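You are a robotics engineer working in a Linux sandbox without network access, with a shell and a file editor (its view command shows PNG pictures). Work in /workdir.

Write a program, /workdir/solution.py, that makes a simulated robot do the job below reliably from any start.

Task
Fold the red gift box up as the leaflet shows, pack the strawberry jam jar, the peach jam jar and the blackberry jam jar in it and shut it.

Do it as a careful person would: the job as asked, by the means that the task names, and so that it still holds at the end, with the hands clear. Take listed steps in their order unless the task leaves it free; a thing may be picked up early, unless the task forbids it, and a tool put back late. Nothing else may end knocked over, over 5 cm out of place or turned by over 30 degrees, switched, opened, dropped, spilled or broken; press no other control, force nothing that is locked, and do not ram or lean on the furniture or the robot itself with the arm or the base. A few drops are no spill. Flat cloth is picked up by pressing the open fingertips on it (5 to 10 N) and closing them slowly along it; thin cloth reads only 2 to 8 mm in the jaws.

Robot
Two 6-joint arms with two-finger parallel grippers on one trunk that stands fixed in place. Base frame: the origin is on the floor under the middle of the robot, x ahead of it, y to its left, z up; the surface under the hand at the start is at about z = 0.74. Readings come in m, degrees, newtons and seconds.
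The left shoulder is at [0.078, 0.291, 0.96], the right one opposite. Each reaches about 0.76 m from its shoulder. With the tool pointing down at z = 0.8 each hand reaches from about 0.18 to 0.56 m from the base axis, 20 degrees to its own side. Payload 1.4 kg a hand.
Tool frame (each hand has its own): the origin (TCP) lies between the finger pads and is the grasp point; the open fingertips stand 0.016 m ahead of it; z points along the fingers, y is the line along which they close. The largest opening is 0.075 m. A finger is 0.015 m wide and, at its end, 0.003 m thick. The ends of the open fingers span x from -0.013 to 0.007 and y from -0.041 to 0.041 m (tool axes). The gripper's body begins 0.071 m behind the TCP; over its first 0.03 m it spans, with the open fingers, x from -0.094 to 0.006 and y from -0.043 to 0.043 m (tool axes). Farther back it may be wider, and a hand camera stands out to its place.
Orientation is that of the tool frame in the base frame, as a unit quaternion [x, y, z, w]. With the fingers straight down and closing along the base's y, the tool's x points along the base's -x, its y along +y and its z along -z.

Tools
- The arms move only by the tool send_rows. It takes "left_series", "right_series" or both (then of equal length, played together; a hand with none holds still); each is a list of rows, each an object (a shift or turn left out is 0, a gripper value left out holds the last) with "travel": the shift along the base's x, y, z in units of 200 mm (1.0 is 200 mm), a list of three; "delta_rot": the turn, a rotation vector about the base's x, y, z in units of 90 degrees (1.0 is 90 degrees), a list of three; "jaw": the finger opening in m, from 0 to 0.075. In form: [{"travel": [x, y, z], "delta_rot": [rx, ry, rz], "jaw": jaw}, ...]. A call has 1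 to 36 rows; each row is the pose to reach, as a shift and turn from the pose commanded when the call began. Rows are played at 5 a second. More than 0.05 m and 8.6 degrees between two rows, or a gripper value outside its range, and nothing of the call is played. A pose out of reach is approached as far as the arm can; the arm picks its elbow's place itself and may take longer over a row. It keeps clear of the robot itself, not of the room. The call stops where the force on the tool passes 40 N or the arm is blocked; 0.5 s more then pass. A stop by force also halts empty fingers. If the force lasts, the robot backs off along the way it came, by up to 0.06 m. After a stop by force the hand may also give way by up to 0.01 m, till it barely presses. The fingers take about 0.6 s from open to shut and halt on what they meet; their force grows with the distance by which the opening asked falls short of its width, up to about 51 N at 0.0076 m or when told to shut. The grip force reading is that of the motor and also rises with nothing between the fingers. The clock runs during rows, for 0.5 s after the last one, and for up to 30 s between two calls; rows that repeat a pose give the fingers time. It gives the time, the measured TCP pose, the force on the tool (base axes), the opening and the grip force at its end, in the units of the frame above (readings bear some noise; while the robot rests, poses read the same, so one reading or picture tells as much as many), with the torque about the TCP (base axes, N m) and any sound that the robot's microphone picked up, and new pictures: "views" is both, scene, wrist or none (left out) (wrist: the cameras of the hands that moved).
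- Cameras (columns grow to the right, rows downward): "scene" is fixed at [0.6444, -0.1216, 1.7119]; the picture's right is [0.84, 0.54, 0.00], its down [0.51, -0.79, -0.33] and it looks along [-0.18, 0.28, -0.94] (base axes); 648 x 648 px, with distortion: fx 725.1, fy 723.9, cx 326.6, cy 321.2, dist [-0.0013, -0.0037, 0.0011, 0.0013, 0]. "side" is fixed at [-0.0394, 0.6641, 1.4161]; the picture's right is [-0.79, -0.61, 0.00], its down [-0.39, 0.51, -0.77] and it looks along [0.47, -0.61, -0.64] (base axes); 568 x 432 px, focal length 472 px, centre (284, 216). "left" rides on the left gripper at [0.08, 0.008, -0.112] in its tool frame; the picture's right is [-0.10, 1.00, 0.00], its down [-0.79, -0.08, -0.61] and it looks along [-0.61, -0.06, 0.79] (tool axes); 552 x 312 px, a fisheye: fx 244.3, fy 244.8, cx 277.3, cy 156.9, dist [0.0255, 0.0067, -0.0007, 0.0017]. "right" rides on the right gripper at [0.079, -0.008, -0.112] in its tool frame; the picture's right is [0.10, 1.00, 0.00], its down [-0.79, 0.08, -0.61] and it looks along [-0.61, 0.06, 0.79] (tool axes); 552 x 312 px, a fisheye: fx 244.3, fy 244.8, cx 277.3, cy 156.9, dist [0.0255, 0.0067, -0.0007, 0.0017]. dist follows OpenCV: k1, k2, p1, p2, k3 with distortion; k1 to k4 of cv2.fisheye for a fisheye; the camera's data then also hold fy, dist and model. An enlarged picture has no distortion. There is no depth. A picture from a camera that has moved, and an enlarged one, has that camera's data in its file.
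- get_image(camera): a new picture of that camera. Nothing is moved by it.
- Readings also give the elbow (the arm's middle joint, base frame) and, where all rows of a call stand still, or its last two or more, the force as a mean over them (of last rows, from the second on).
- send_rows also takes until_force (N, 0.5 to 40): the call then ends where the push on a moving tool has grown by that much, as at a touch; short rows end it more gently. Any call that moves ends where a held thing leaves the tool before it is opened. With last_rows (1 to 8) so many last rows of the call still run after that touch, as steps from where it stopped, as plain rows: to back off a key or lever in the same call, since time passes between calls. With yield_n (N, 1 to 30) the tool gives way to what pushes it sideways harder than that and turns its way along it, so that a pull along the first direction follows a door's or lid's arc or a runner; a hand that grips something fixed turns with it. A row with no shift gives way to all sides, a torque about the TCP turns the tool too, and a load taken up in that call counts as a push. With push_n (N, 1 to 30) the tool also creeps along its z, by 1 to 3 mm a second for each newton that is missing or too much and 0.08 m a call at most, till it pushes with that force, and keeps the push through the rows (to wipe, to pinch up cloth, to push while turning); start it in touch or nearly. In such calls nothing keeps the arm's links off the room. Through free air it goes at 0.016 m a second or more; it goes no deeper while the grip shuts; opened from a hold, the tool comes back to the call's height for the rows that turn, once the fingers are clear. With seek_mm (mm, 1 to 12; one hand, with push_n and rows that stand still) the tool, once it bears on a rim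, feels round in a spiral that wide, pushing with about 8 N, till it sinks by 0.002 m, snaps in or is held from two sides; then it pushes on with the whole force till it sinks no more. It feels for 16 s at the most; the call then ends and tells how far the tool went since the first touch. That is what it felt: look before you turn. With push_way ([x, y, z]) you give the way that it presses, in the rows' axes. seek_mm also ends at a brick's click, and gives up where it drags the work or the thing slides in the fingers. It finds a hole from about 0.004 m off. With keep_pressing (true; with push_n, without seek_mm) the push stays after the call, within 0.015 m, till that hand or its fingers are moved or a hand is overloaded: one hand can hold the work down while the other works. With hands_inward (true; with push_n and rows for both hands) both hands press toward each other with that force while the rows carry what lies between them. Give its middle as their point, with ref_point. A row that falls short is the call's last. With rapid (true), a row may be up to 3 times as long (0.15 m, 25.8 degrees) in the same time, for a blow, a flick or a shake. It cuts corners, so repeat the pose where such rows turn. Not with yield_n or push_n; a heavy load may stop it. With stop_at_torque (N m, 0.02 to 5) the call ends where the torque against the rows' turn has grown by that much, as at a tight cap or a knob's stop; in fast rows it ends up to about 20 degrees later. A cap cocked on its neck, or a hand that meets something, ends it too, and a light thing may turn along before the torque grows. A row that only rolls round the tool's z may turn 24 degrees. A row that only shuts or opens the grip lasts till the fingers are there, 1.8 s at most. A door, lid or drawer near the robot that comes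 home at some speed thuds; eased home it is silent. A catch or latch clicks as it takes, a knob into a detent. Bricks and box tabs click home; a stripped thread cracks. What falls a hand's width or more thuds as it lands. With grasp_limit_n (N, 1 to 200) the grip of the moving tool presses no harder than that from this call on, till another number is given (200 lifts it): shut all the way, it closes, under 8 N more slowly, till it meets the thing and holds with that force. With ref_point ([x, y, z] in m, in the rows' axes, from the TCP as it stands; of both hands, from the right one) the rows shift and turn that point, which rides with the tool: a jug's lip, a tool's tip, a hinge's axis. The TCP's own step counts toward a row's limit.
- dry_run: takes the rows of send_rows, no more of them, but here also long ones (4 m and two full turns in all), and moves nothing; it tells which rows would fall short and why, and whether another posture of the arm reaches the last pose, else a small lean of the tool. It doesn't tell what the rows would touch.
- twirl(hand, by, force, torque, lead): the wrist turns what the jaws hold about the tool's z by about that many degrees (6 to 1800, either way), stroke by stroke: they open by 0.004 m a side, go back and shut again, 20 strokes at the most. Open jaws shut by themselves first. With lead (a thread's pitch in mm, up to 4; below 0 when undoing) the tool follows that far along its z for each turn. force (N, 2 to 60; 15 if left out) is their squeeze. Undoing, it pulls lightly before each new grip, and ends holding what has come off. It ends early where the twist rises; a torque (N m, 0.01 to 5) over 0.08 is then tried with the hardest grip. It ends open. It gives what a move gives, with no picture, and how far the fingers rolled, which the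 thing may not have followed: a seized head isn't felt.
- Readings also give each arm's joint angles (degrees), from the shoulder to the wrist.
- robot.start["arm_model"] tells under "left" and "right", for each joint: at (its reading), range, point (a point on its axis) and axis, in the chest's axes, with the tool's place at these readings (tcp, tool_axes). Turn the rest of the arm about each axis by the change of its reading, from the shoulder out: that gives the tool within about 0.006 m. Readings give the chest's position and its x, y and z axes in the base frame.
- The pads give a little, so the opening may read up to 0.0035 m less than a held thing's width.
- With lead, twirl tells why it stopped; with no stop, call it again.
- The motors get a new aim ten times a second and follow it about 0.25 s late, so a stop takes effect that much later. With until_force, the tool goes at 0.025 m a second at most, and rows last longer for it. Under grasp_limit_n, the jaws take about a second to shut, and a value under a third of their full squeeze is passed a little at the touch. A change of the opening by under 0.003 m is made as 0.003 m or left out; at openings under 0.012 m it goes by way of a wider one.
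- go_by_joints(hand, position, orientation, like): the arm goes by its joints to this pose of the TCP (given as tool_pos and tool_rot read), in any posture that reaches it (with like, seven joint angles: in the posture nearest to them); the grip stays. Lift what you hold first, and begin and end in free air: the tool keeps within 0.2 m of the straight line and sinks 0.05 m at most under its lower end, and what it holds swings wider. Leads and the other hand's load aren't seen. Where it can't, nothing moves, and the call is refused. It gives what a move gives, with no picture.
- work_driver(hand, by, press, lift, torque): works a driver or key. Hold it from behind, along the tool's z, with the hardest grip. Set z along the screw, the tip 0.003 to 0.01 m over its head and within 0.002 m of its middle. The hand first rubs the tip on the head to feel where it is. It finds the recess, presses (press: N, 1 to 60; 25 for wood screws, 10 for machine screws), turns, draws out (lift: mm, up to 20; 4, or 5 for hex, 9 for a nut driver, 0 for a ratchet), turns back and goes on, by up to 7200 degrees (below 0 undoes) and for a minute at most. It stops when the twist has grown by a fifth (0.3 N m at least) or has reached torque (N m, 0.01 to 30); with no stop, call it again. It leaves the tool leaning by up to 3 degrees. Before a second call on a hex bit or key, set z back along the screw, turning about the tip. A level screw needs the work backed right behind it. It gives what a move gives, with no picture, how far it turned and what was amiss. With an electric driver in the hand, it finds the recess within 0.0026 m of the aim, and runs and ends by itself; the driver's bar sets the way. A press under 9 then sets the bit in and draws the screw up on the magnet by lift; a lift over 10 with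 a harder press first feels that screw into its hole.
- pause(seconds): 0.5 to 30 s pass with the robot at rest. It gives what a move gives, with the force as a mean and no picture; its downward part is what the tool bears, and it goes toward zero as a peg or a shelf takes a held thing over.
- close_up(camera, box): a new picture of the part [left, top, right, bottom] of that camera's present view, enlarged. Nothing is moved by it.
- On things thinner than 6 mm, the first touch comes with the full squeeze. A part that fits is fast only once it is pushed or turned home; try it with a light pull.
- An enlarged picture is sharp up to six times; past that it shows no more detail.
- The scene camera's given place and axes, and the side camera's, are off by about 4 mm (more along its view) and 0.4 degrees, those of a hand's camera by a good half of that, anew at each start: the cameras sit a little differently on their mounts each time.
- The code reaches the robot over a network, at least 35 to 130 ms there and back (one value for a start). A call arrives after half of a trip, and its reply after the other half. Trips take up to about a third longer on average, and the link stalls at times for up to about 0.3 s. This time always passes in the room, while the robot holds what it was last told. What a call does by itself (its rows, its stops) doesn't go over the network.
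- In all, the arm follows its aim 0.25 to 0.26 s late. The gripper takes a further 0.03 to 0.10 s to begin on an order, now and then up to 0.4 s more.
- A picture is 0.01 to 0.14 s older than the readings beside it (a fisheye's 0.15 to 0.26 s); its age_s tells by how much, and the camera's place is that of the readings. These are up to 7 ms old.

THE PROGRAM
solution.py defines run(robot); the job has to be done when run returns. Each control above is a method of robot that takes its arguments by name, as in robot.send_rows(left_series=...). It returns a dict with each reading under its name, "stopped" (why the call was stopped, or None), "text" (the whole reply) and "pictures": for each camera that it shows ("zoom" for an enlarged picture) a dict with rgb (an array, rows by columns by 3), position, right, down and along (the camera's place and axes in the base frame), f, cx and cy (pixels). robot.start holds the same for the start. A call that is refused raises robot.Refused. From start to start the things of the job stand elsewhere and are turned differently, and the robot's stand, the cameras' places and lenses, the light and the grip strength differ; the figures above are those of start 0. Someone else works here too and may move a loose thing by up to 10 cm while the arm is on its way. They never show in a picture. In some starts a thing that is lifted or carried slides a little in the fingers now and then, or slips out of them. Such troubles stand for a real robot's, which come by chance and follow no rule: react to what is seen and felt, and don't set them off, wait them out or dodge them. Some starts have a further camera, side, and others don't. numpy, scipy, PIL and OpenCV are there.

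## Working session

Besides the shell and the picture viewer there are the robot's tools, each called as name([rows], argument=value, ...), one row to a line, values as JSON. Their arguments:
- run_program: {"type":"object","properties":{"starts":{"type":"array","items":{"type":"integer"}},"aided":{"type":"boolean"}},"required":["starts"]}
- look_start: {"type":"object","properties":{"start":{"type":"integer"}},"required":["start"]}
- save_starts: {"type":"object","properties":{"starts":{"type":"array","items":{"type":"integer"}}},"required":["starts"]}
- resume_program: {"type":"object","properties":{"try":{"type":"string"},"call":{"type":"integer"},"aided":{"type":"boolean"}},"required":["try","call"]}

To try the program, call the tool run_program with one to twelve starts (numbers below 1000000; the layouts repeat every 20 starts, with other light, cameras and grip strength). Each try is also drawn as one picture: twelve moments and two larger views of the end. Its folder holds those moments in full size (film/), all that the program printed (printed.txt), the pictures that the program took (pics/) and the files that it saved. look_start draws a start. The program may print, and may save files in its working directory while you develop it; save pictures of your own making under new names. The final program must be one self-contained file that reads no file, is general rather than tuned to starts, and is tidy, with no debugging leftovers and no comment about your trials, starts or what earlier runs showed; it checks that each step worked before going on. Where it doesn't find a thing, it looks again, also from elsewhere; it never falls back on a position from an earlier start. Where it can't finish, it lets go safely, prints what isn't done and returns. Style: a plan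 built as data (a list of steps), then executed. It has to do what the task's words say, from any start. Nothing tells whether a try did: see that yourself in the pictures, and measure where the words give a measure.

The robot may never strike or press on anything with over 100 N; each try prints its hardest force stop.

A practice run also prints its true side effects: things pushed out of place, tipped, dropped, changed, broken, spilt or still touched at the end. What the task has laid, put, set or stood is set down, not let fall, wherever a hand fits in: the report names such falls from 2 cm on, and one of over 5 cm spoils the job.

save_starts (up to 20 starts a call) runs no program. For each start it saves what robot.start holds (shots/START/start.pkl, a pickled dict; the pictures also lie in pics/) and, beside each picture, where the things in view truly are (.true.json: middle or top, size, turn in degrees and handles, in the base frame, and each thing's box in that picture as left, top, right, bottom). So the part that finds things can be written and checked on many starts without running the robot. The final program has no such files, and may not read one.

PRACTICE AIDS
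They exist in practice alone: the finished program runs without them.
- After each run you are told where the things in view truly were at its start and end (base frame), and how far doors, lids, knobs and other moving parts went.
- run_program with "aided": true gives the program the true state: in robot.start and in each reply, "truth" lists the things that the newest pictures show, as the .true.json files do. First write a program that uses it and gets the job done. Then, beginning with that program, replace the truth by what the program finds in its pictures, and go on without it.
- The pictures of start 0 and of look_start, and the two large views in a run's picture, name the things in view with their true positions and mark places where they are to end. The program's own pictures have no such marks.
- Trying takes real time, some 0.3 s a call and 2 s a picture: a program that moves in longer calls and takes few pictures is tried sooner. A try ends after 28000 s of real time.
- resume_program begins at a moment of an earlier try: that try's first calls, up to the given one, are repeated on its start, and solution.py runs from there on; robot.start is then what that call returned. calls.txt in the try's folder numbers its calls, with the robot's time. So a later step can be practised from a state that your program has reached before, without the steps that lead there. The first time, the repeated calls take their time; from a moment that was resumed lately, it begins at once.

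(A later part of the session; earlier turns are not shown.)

View /tmp/m.png

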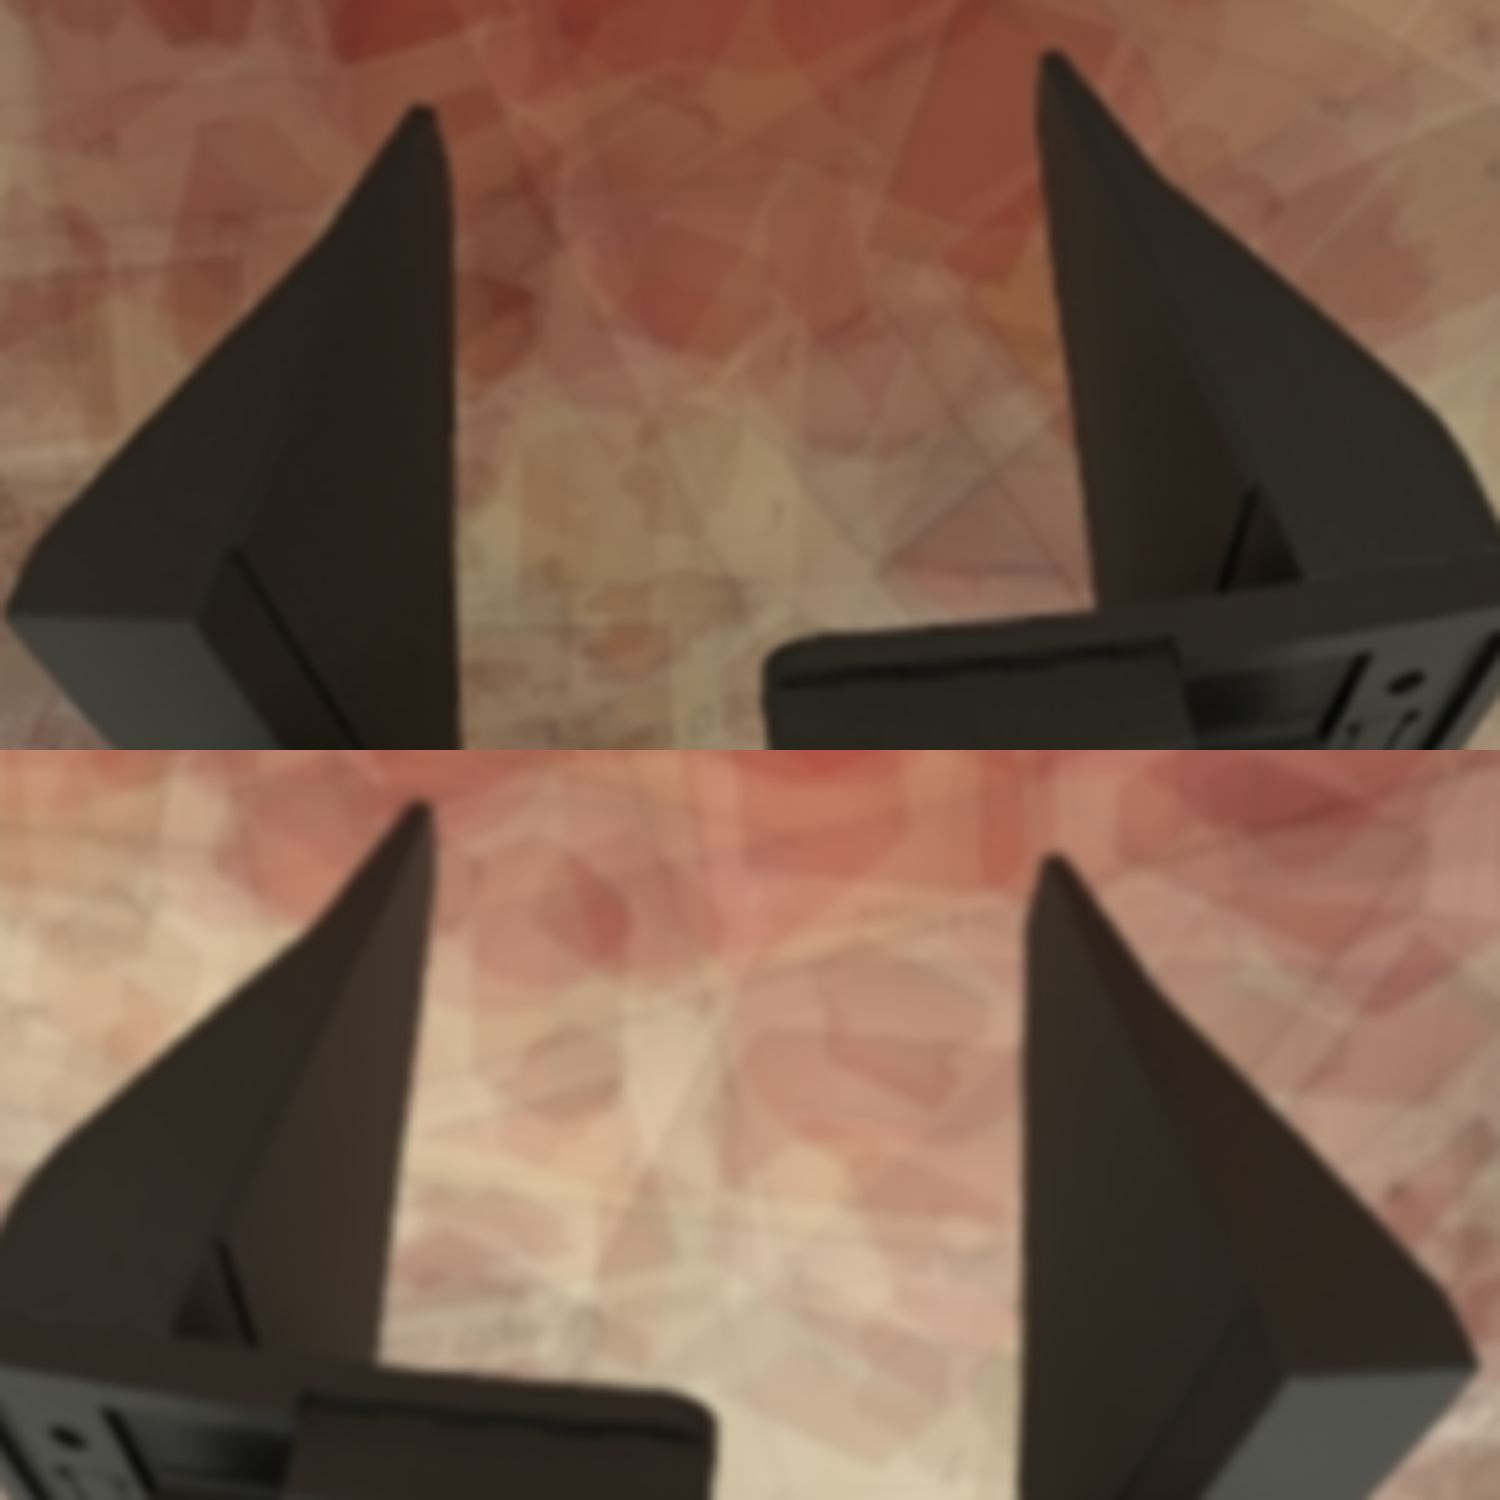

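```bash
cd /workdir; ls; ls src dev; wc -l src/* dev/*.py
```

```text
dev
pics
runs
shots
solution.py
src
start0
dev:
an
arm.py
box.py
c1.py
cal10.pkl
dry.py
dry2.py
e1.py
e10.py
e11.py
e12.py
e13.py
e14.py
e15.py
e16.py
e17.py
e18.py
e19.py
e2.py
e20.py
e21.py
e22.py
e23.py
e24.py
e25.py
e26.py
e27.py
e28.py
e29.py
e3.py
e30.py
e31.py
e32.py
e33.py
e4.py
e5.py
e6.py
e7.py
e8.py
e9.py
head.py
lib.py
mk.sh
mont.py
ortho.png
prim.py
push.py
state
t_cal.py
t_cal2.py
t_cal3.py
t_find.py
t_fing.py

src:
a_geometry.py
b_arm.py
c_box.py
d_vision.py
e_rig.py
   106 src/a_geometry.py
   190 src/b_arm.py
    73 src/c_box.py
   167 src/d_vision.py
   119 src/e_rig.py
    93 dev/arm.py
    50 dev/box.py
    31 dev/c1.py
    45 dev/dry.py
    10 dev/dry2.py
    38 dev/e1.py
    16 dev/e10.py
    14 dev/e11.py
    20 dev/e12.py
    20 dev/e13.py
    21 dev/e14.py
    16 dev/e15.py
    16 dev/e16.py
    17 dev/e17.py
     6 dev/e18.py
    14 dev/e19.py
    18 dev/e2.py
    15 dev/e20.py
     1 dev/e21.py
     9 dev/e22.py
    11 dev/e23.py
    11 dev/e24.py
    13 dev/e25.py
     2 dev/e26.py
     2 dev/e27.py
     2 dev/e28.py
     2 dev/e29.py
    25 dev/e3.py
     3 dev/e30.py
     3 dev/e31.py
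     3 dev/e32.py
     2 dev/e33.py
    19 dev/e4.py
    23 dev/e5.py
    16 dev/e6.py
    15 dev/e7.py
     6 dev/e8.py
    18 dev/e9.py
    64 dev/head.py
   120 dev/lib.py
    17 dev/mont.py
   154 dev/prim.py
    48 dev/push.py
    21 dev/t_cal.py
    17 dev/t_cal2.py
    35 dev/t_cal3.py
    13 dev/t_find.py
    15 dev/t_fing.py
  1805 total
```

```bash
cd /workdir; cat src/a_geometry.py src/b_arm.py src/c_box.py
```

```text
"""Fold the red gift box, pack the three jam jars in it and shut it.

Lengths are in mm, angles in degrees, forces in N.  Poses are 4 x 4 matrices.
The box frame has x along the box (to its right), y toward the lid and z up
from the table.  An end of the box is -1 (left) or +1 (right).
"""
from collections import namedtuple

import cv2
import numpy as np
from numpy.linalg import inv, norm
from scipy.spatial.distance import cdist
from scipy.spatial.transform import Rotation

TABLE = 740.0
X, Y, Z = np.eye(3)
HANDS = ('left', 'right')
OTHER = {'left': 'right', 'right': 'left'}


class Trouble(Exception):
    """A step did not go as planned; it may be tried again."""


# ---------------------------------------------------------------- geometry

def unit(v):
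    v = np.asarray(v, float)
    return v / (norm(v, axis=-1, keepdims=True) + 1e-12)


def sin(angle):
    return np.sin(np.radians(angle))


def cos(angle):
    return np.cos(np.radians(angle))


def heading(angle):
    return np.array([cos(angle), sin(angle), 0.0])


def rot(axis, angle):
    x, y, z = axis
    K = np.array([[0, -z, y], [z, 0, -x], [-y, x, 0.0]])
    return np.eye(3) + sin(angle) * K + (1 - cos(angle)) * K @ K


def turn_of(R):
    return np.degrees(Rotation.from_matrix(R).as_rotvec())


def pose(R=np.eye(3), p=(0, 0, 0)):
    T = np.eye(4)
    T[:3, :3], T[:3, 3] = R, p
    return T


def shift(*p):
    return pose(p=np.hstack(p))


def twist(x):
    return pose(rot(unit(x[3:]), norm(x[3:])), x[:3])


def apply(T, points):
    return np.asarray(points, float) @ T[:3, :3].T + T[:3, 3]


def on_table(x, y, yaw):
    return pose(rot(Z, yaw), (x, y, TABLE))


def place_of(T):
    return np.array([T[0, 3], T[1, 3], np.degrees(np.arctan2(T[1, 0], T[0, 0]))])


def apart(A, B):
    """Distance and angle between two poses."""
    return norm(B[:3, 3] - A[:3, 3]), norm(turn_of(B[:3, :3] @ A[:3, :3].T))


def blend(A, B, t):
    w = turn_of(B[:3, :3] @ A[:3, :3].T)
    return pose(rot(unit(w), t * norm(w)) @ A[:3, :3], A[:3, 3] + t * (B[:3, 3] - A[:3, 3]))


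def polyline(corners, step):
    return np.vstack([np.linspace(a, b, int(norm(np.subtract(b, a)) / step) + 1, endpoint=False)
                      for a, b in zip(corners, corners[1:])] + [corners[-1]])


def solve_robustly(residuals, start, scale, spread, mean=0.0, rounds=3):
    """Least squares that discounts outliers, with a Gaussian prior on the unknowns."""
    x, spread = np.array(start, float), np.asarray(spread, float)
    for _ in range(rounds):
        r = residuals(x)
        J = np.array([(residuals(x + d) - r) / 1e-3 for d in np.eye(len(x)) * 1e-3]).T
        w = 1 / (scale ** 2 + r ** 2)
        H = J.T @ (J * w[:, None]) + np.diag(spread ** -2.0)
        x = x - np.linalg.solve(H, J.T @ (w * r) + (x - mean) / spread ** 2)
    return x, residuals(x), np.sqrt(np.diag(inv(H)))


# ---------------------------------------------------------------- the arms

JOINTS = [0, 1, 3, 4, 5, 6]
STIFFNESS = np.array([80, 80, 80, 10, 10, 10.0])      # of the joints, N m per radian
LINK_WEIGHTS = np.array([1.47, 0.98, 0.47, 0.4, 0.7]) * 9.81
# The unknowns of an arm: place of its foot, joint offsets, sag, backlash, place of its tool.
ERROR_SPREAD = np.r_[[8] * 3, [1.2] * 3, [2] * 6, [0.08, 0.1, 0.8, 0.8, 0.8], [0.15] * 6,
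                     [1.5] * 3, [0.8] * 3]
FREE = np.zeros(6)
TIP = np.array([0, 0, 16.0])
OPEN = 75


def read_pose(reply, side):
    return pose(Rotation.from_quat(reply[side + '_tool_rot']).as_matrix(),
                np.multiply(reply[side + '_tool_pos'], 1000))


def camera_pose(picture):
    axes = np.c_[picture['right'], picture['down'], picture['along']]
    return pose(Rotation.from_matrix(axes).as_matrix(), np.multiply(picture['position'], 1000))


def hand_points(gap):
    """Points on the surface of a hand, in its tool frame."""
    parts = []
    for s in (-1, 1):
        for z, y, back in (((16, -15, -32, -50, -68), (0, 0, 2, 4, 4), (-6, -38, -55, -94, -94)),
                           ((16, -10, -32, -50, -68), (2.5, 7, 18, 27, 27), (-6, -32, -55, -94, -94))):
            for t in (0, 0.5, 1):
                parts.append(np.c_[6 + t * (np.array(back) - 6), s * (gap / 2 + np.array(y)), z])
    rack = max(44, 65 - gap / 2)
    for z, front, back, y in ((-64, 6, -94, 44), (-86, 6, -94, 44), (-68, -5, -85, rack), (-86, -5, -85, rack)):
        parts.append([(front, y, z), (front, -y, z), (back, -y, z), (back, y, z), (front, y, z)])
    parts += [[(-44 + 29 * cos(a), 29 * sin(a), z) for z in (-86, -200)] for a in range(0, 360, 60)]
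    parts.append([(-15, 0, -123), (75, 0, -123)])
    parts += [[(85 + x, y, -121 + z) for y in (-19, 19)] for x, z in ((15, 0), (-15, 0), (0, 15), (0, -15))]
    return np.vstack([polyline(part, 13) for part in parts])


HAND_SHUT, HAND_OPEN = hand_points(0), hand_points(OPEN)


class Chain:
    """The kinematics of one arm, as its motors read."""

    def __init__(self, start, side):
        model = start['arm_model'][side]
        chest = pose(np.array(start['chest axes']).T, np.multiply(start['chest position'], 1000))
        self.q0 = np.array(model['at'])[JOINTS]
        self.limits = np.array(model['range'])[JOINTS]
        self.points = apply(chest, np.array(model['point'])[JOINTS] * 1000)
        self.axes = unit(np.array(model['axis'])[JOINTS] @ chest[:3, :3].T)
        axes = Rotation.from_matrix(chest[:3, :3] @ np.array(model['tool_axes']).T).as_matrix()
        self.T0 = pose(axes, apply(chest, np.multiply(model['tcp'], 1000)))

    def links(self, q):
        """The tool's pose and each joint's place and axis."""
        R, p, points, axes = np.eye(3), np.zeros(3), [], []
        for point, axis, angle in zip(self.points, self.axes, q - self.q0):
            points.append(R @ point + p)
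            axes.append(R @ axis)
            Q = rot(axis, angle)
            p, R = p + R @ (point - Q @ point), R @ Q
        return pose(R, p) @ self.T0, np.array(points), np.array(axes)

    def tool(self, q):
        return self.links(q)[0]

    def jacobian(self, q):
        """The tool's pose and its motion (m, radians) for a radian of each joint."""
        T, points, axes = self.links(q)
        return T, np.vstack([np.cross(axes, T[:3, 3] - points).T / 1000, axes.T])

    def load(self, q, push=FREE):
        """Joint torques (N m) from the arm's weight, less those of a push by the tool."""
        T, P, axes = self.links(q)
        centres = np.array([(P[1] + P[2]) / 2, (P[2] + P[3]) / 2, (P[3] + P[4]) / 2, P[5],
                            apply(T, [-35, 0, -110])])
        torque = np.zeros(6)
        for j in range(1, 6):
            lever = LINK_WEIGHTS[j - 1:] @ (centres[j - 1:] - P[j]) / 1000
            torque[j] = axes[j, 1] * lever[0] - axes[j, 0] * lever[1]
        return torque - self.jacobian(q)[1].T @ push if push.any() else torque

    def reach(self, G, q, rounds=30):
        """Joint angles near q that give the pose G, and by how much they miss it."""
        weight = np.array([1, 1, 1, 0.2, 0.2, 0.2])
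        for _ in range(rounds):
            T, J = self.jacobian(q)
            miss = weight * np.r_[(G[:3, 3] - T[:3, 3]) / 1000, np.radians(turn_of(G[:3, :3] @ T[:3, :3].T))]
            if norm(miss) < 2e-5:
                break
            J = J * weight[:, None]
            step = np.degrees(np.linalg.solve(J.T @ J + 1e-5 * np.eye(6), J.T @ miss))
            q = np.clip(q + step * min(1, 25 / (max(abs(step)) + 1e-9)), *self.limits.T)
        return q, norm(miss) * 1000

    def posture(self, G):
        """The elbow-up joint angles for a pose, in closed form; None out of reach."""
        P, A = self.points, self.axes
        out0 = np.cross(A[1], Z)
        out0 *= np.sign(out0 @ (P[3] - P[0]))
        across0, z0, z = np.cross(Z, out0), self.T0[:3, 2], G[:3, 2]
        wrist0 = P[5] + A[5] * ((P[4] - P[5]) @ A[5])
        wrist = apply(G @ inv(self.T0), wrist0)
        out = unit((wrist - P[0]) * [1, 1, 0])

        def plane(v, way):
            return complex(v @ way, -v[2])
        upper, fore, last = (plane(v, out0) for v in (P[2] - P[1], P[3] - P[2], wrist0 - P[3]))
        hand = plane(z, out) / (abs(plane(z, out)) + 1e-12) * abs(last)
        span = plane(wrist - P[0], out) - plane(P[1] - P[0], out0) - hand
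        k = (abs(upper) ** 2 + abs(span) ** 2 - abs(fore) ** 2) / (2 * abs(upper) * abs(span))
        if abs(k) >= 1:
            return None
        elbow = span / abs(span) * abs(upper) * np.exp(-1j * np.arccos(k))
        t = np.angle([elbow / upper, (span - elbow) / fore, hand / last])
        change = np.degrees([np.arctan2(out @ across0, out @ out0), t[0], t[1] - t[0], t[2] - t[1],
                             np.arcsin(z0 @ across0) - np.arcsin(np.clip(z @ np.cross(Z, out), -1, 1)), 0])
        sign = np.sign((A * [Z, across0, across0, across0, np.cross(across0, wrist0 - P[3]), z0]).sum(1))
        change *= sign
        rest = self.tool(self.q0 + change)[:3, :3].T @ G[:3, :3]
        change[5] = sign[5] * np.degrees(np.arctan2(rest[1, 0], rest[0, 0]))
        middle = self.limits.mean(1)
        return (self.q0 + change - middle + 180) % 360 - 180 + middle

    def margin(self, q):
        """How far a posture is from the nearest joint limit."""
        return -99 if q is None else min((q - self.limits[:, 0]).min(), (self.limits[:, 1] - q).min())


Row = namedtuple('Row', 'command q way push jaw')


class Arm:
    """One arm: where its tool truly is, and what to command to get it somewhere."""

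    def __init__(self, start, side):
        self.side, self.chain = side, Chain(start, side)
        self.errors = np.zeros(len(ERROR_SPREAD))
        self.mount = inv(read_pose(start, side)) @ camera_pose(start['pictures'][side])
        self.read(start)
        self.row = Row(read_pose(start, side), self.q, np.zeros(6), FREE, OPEN)
        self.bias = np.zeros(6)

    def read(self, reply):
        coarse = np.array(reply[self.side + '_joint angles'], float)[JOINTS]
        self.q = self.chain.reach(read_pose(reply, self.side), coarse, 4)[0]
        self.gap = reply[self.side + '_finger_gap'] * 1000
        self.force = np.array(reply[self.side + '_wrist_force'])

    def true_pose(self, q, way=0.0, push=FREE, errors=None):
        """The tool's true pose at readings q; way tells how each joint last turned."""
        e = self.errors if errors is None else errors
        load = self.chain.load(q, push) - [0, 8, 5, 0, 0, 0]
        foot = shift(self.chain.points[0])
        T = self.chain.tool(q + e[6:12] + np.r_[0, e[12:17] * load[1:]] + e[17:23] * way)
        return foot @ twist(e[:6]) @ inv(foot) @ T @ twist(e[23:])

    @property
    def now(self):
        return self.true_pose(self.q, self.row.way, self.row.push)

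    @property
    def aim(self):
        return self.true_pose(self.row.q, self.row.way, self.row.push)

    def solve(self, G, q, way=0.0, push=FREE):
        """The readings near q at which the tool truly has the pose G."""
        for _ in range(3):
            q, miss = self.chain.reach(G @ inv(self.true_pose(q, way, push)) @ self.chain.tool(q), q)
        if miss > 3:
            raise Trouble(f'out of the {self.side} arm\'s reach')
        return q

    def make_row(self, q, way, push, jaw):
        """Command beyond q by what joint friction and the wanted push take up."""
        friction = [0.35, 0.1, 0.1, 0.43, 0.54, 0.68] + abs(self.chain.load(q, push)) * [0, 0.125, 0.185, 0.78, 0.9, 0.7]
        give = np.degrees(self.chain.jacobian(q)[1].T @ push / STIFFNESS)
        return Row(self.chain.tool(q + way * friction + give + self.bias), q, way, push, jaw)

    def body(self, q, gap):
        """Points on the hand and along the links, with the thickness around each."""
        joints = self.chain.links(q)[1]
        links = np.vstack([np.linspace(a, b, 6) for a, b in zip(joints[1:5], joints[2:6])])
        hand = apply(self.true_pose(q), hand_points(gap) if 0 < gap < OPEN else HAND_OPEN if gap else HAND_SHUT)
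        return np.vstack([hand, links]), np.r_[np.zeros(len(hand)), np.full(len(links), 42.0)]


# ---------------------------------------------------------------- the box

Panel = namedtuple('Panel', 'parent crease axis outline')
END = {-1: 'L', 1: 'R'}
CARD = 3.0


def cut_blank():
    """The panels of the flat blank, each after the one that it hangs on."""
    def across(half):
        return half + [(-x, y) for x, y in half[::-1] if x]

    def along(half):
        return half + [(x, -y) for x, y in half[::-1]]
    panels = {
        'base': (None, (0, 0), X, across([(90.7, -46.6), (90.7, 46.6)])),
        'front': ('base', (0, -46.6), -X,
                  across([(0, -93.4), (5.4, -95), (9.3, -99), (11, -104.2), (87.5, -104.2), (87.5, -46.6)])),
        'back': ('base', (0, 46.6), X, across([(87.5, 46.6), (87.5, 104.4)])),
        'lid': ('back', (0, 104.4), X, across([(80, 104.4), (80, 194.6)])),
        'tuck': ('lid', (0, 194.6), X,
                 across([(74.6, 194.6), (74.6, 223), (73, 231.8), (68.3, 238.8), (61.3, 243.6), (52.4, 245.2)]))}
    ear = [(87.4, 49.8), (125.4, 49.8), (129.4, 53.9), (129.4, 86.5), (104.6, 101.1), (87.4, 102.2)]
    wing = [(79.4, 107.2), (87, 108.6), (95.5, 112.2), (103.5, 117.8), (112, 125.5), (120, 134.5),
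            (127.9, 145.2), (127.9, 170.2), (79.4, 187.3)]
    for e, end in END.items():
        for name, parent, crease, outline in (
                ('front ear', 'front', 87.4, [(x, -y) for x, y in ear]),
                ('back ear', 'back', 87.4, ear),
                ('wing', 'lid', 79.4, wing),
                ('outer', 'base', 90.7, along([(90.7, 46.8), (96, 47.8), (149.2, 47.8)])),
                ('top', 'outer' + end, 149.2, along([(149.2, 43.7), (155.7, 43.7)])),
                ('inner', 'top' + end, 155.7, along([(155.7, 43.7), (211, 40.7), (211, 10), (214, 8.2)]))):
            panels[name + end] = (parent, (e * crease, 0), -e * Y, [(e * x, y) for x, y in outline])
    return {name: Panel(parent, np.r_[crease, CARD / 2], axis, np.array([(*p, CARD / 2) for p in outline]))
            for name, (parent, crease, axis, outline) in panels.items()}


PANELS = cut_blank()
RIMS = {name: polyline([*panel.outline, panel.outline[0]], 6) for name, panel in PANELS.items()}
FLAT = dict.fromkeys(PANELS, 0.0)


def frames(angles, B=np.eye(4)):
    """For each panel, the move that takes it from the flat blank to where it is."""
    out = {}
    for name, panel in PANELS.items():
        R = rot(panel.axis, angles.get(name, 0))
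        out[name] = out.get(panel.parent, B) @ pose(R, panel.crease - R @ panel.crease)
    return out


def lineage(name):
    return [name] + lineage(PANELS[name].parent) if name else []


def face(name, angles):
    """A panel's crease, its direction away from the crease and its inner normal, in the box frame."""
    panel, T = PANELS[name], frames(angles)[name]
    return apply(T, panel.crease), T[:3, :3] @ np.cross(Z, panel.axis), T[:3, 2]


def distance_to_panel(points, name, T):
    local, corners = apply(inv(T), points), PANELS[name].outline[:, :2]
    side = np.roll(corners, -1, 0) - corners
    v = local[:, None, :2] - corners
    t = np.clip((v * side).sum(2) / (side * side).sum(1), 0, 1)
    to_rim = norm(v - t[..., None] * side, axis=2).min(1)
    crossed = (v[..., 1] > 0) != (v[..., 1] > side[:, 1])
    crossed &= v[..., 0] < side[:, 0] * v[..., 1] / np.where(side[:, 1] == 0, 1e-9, side[:, 1])
    return np.hypot(np.where(crossed.sum(1) % 2, 0, to_rim), local[:, 2] - CARD / 2) - CARD / 2
```

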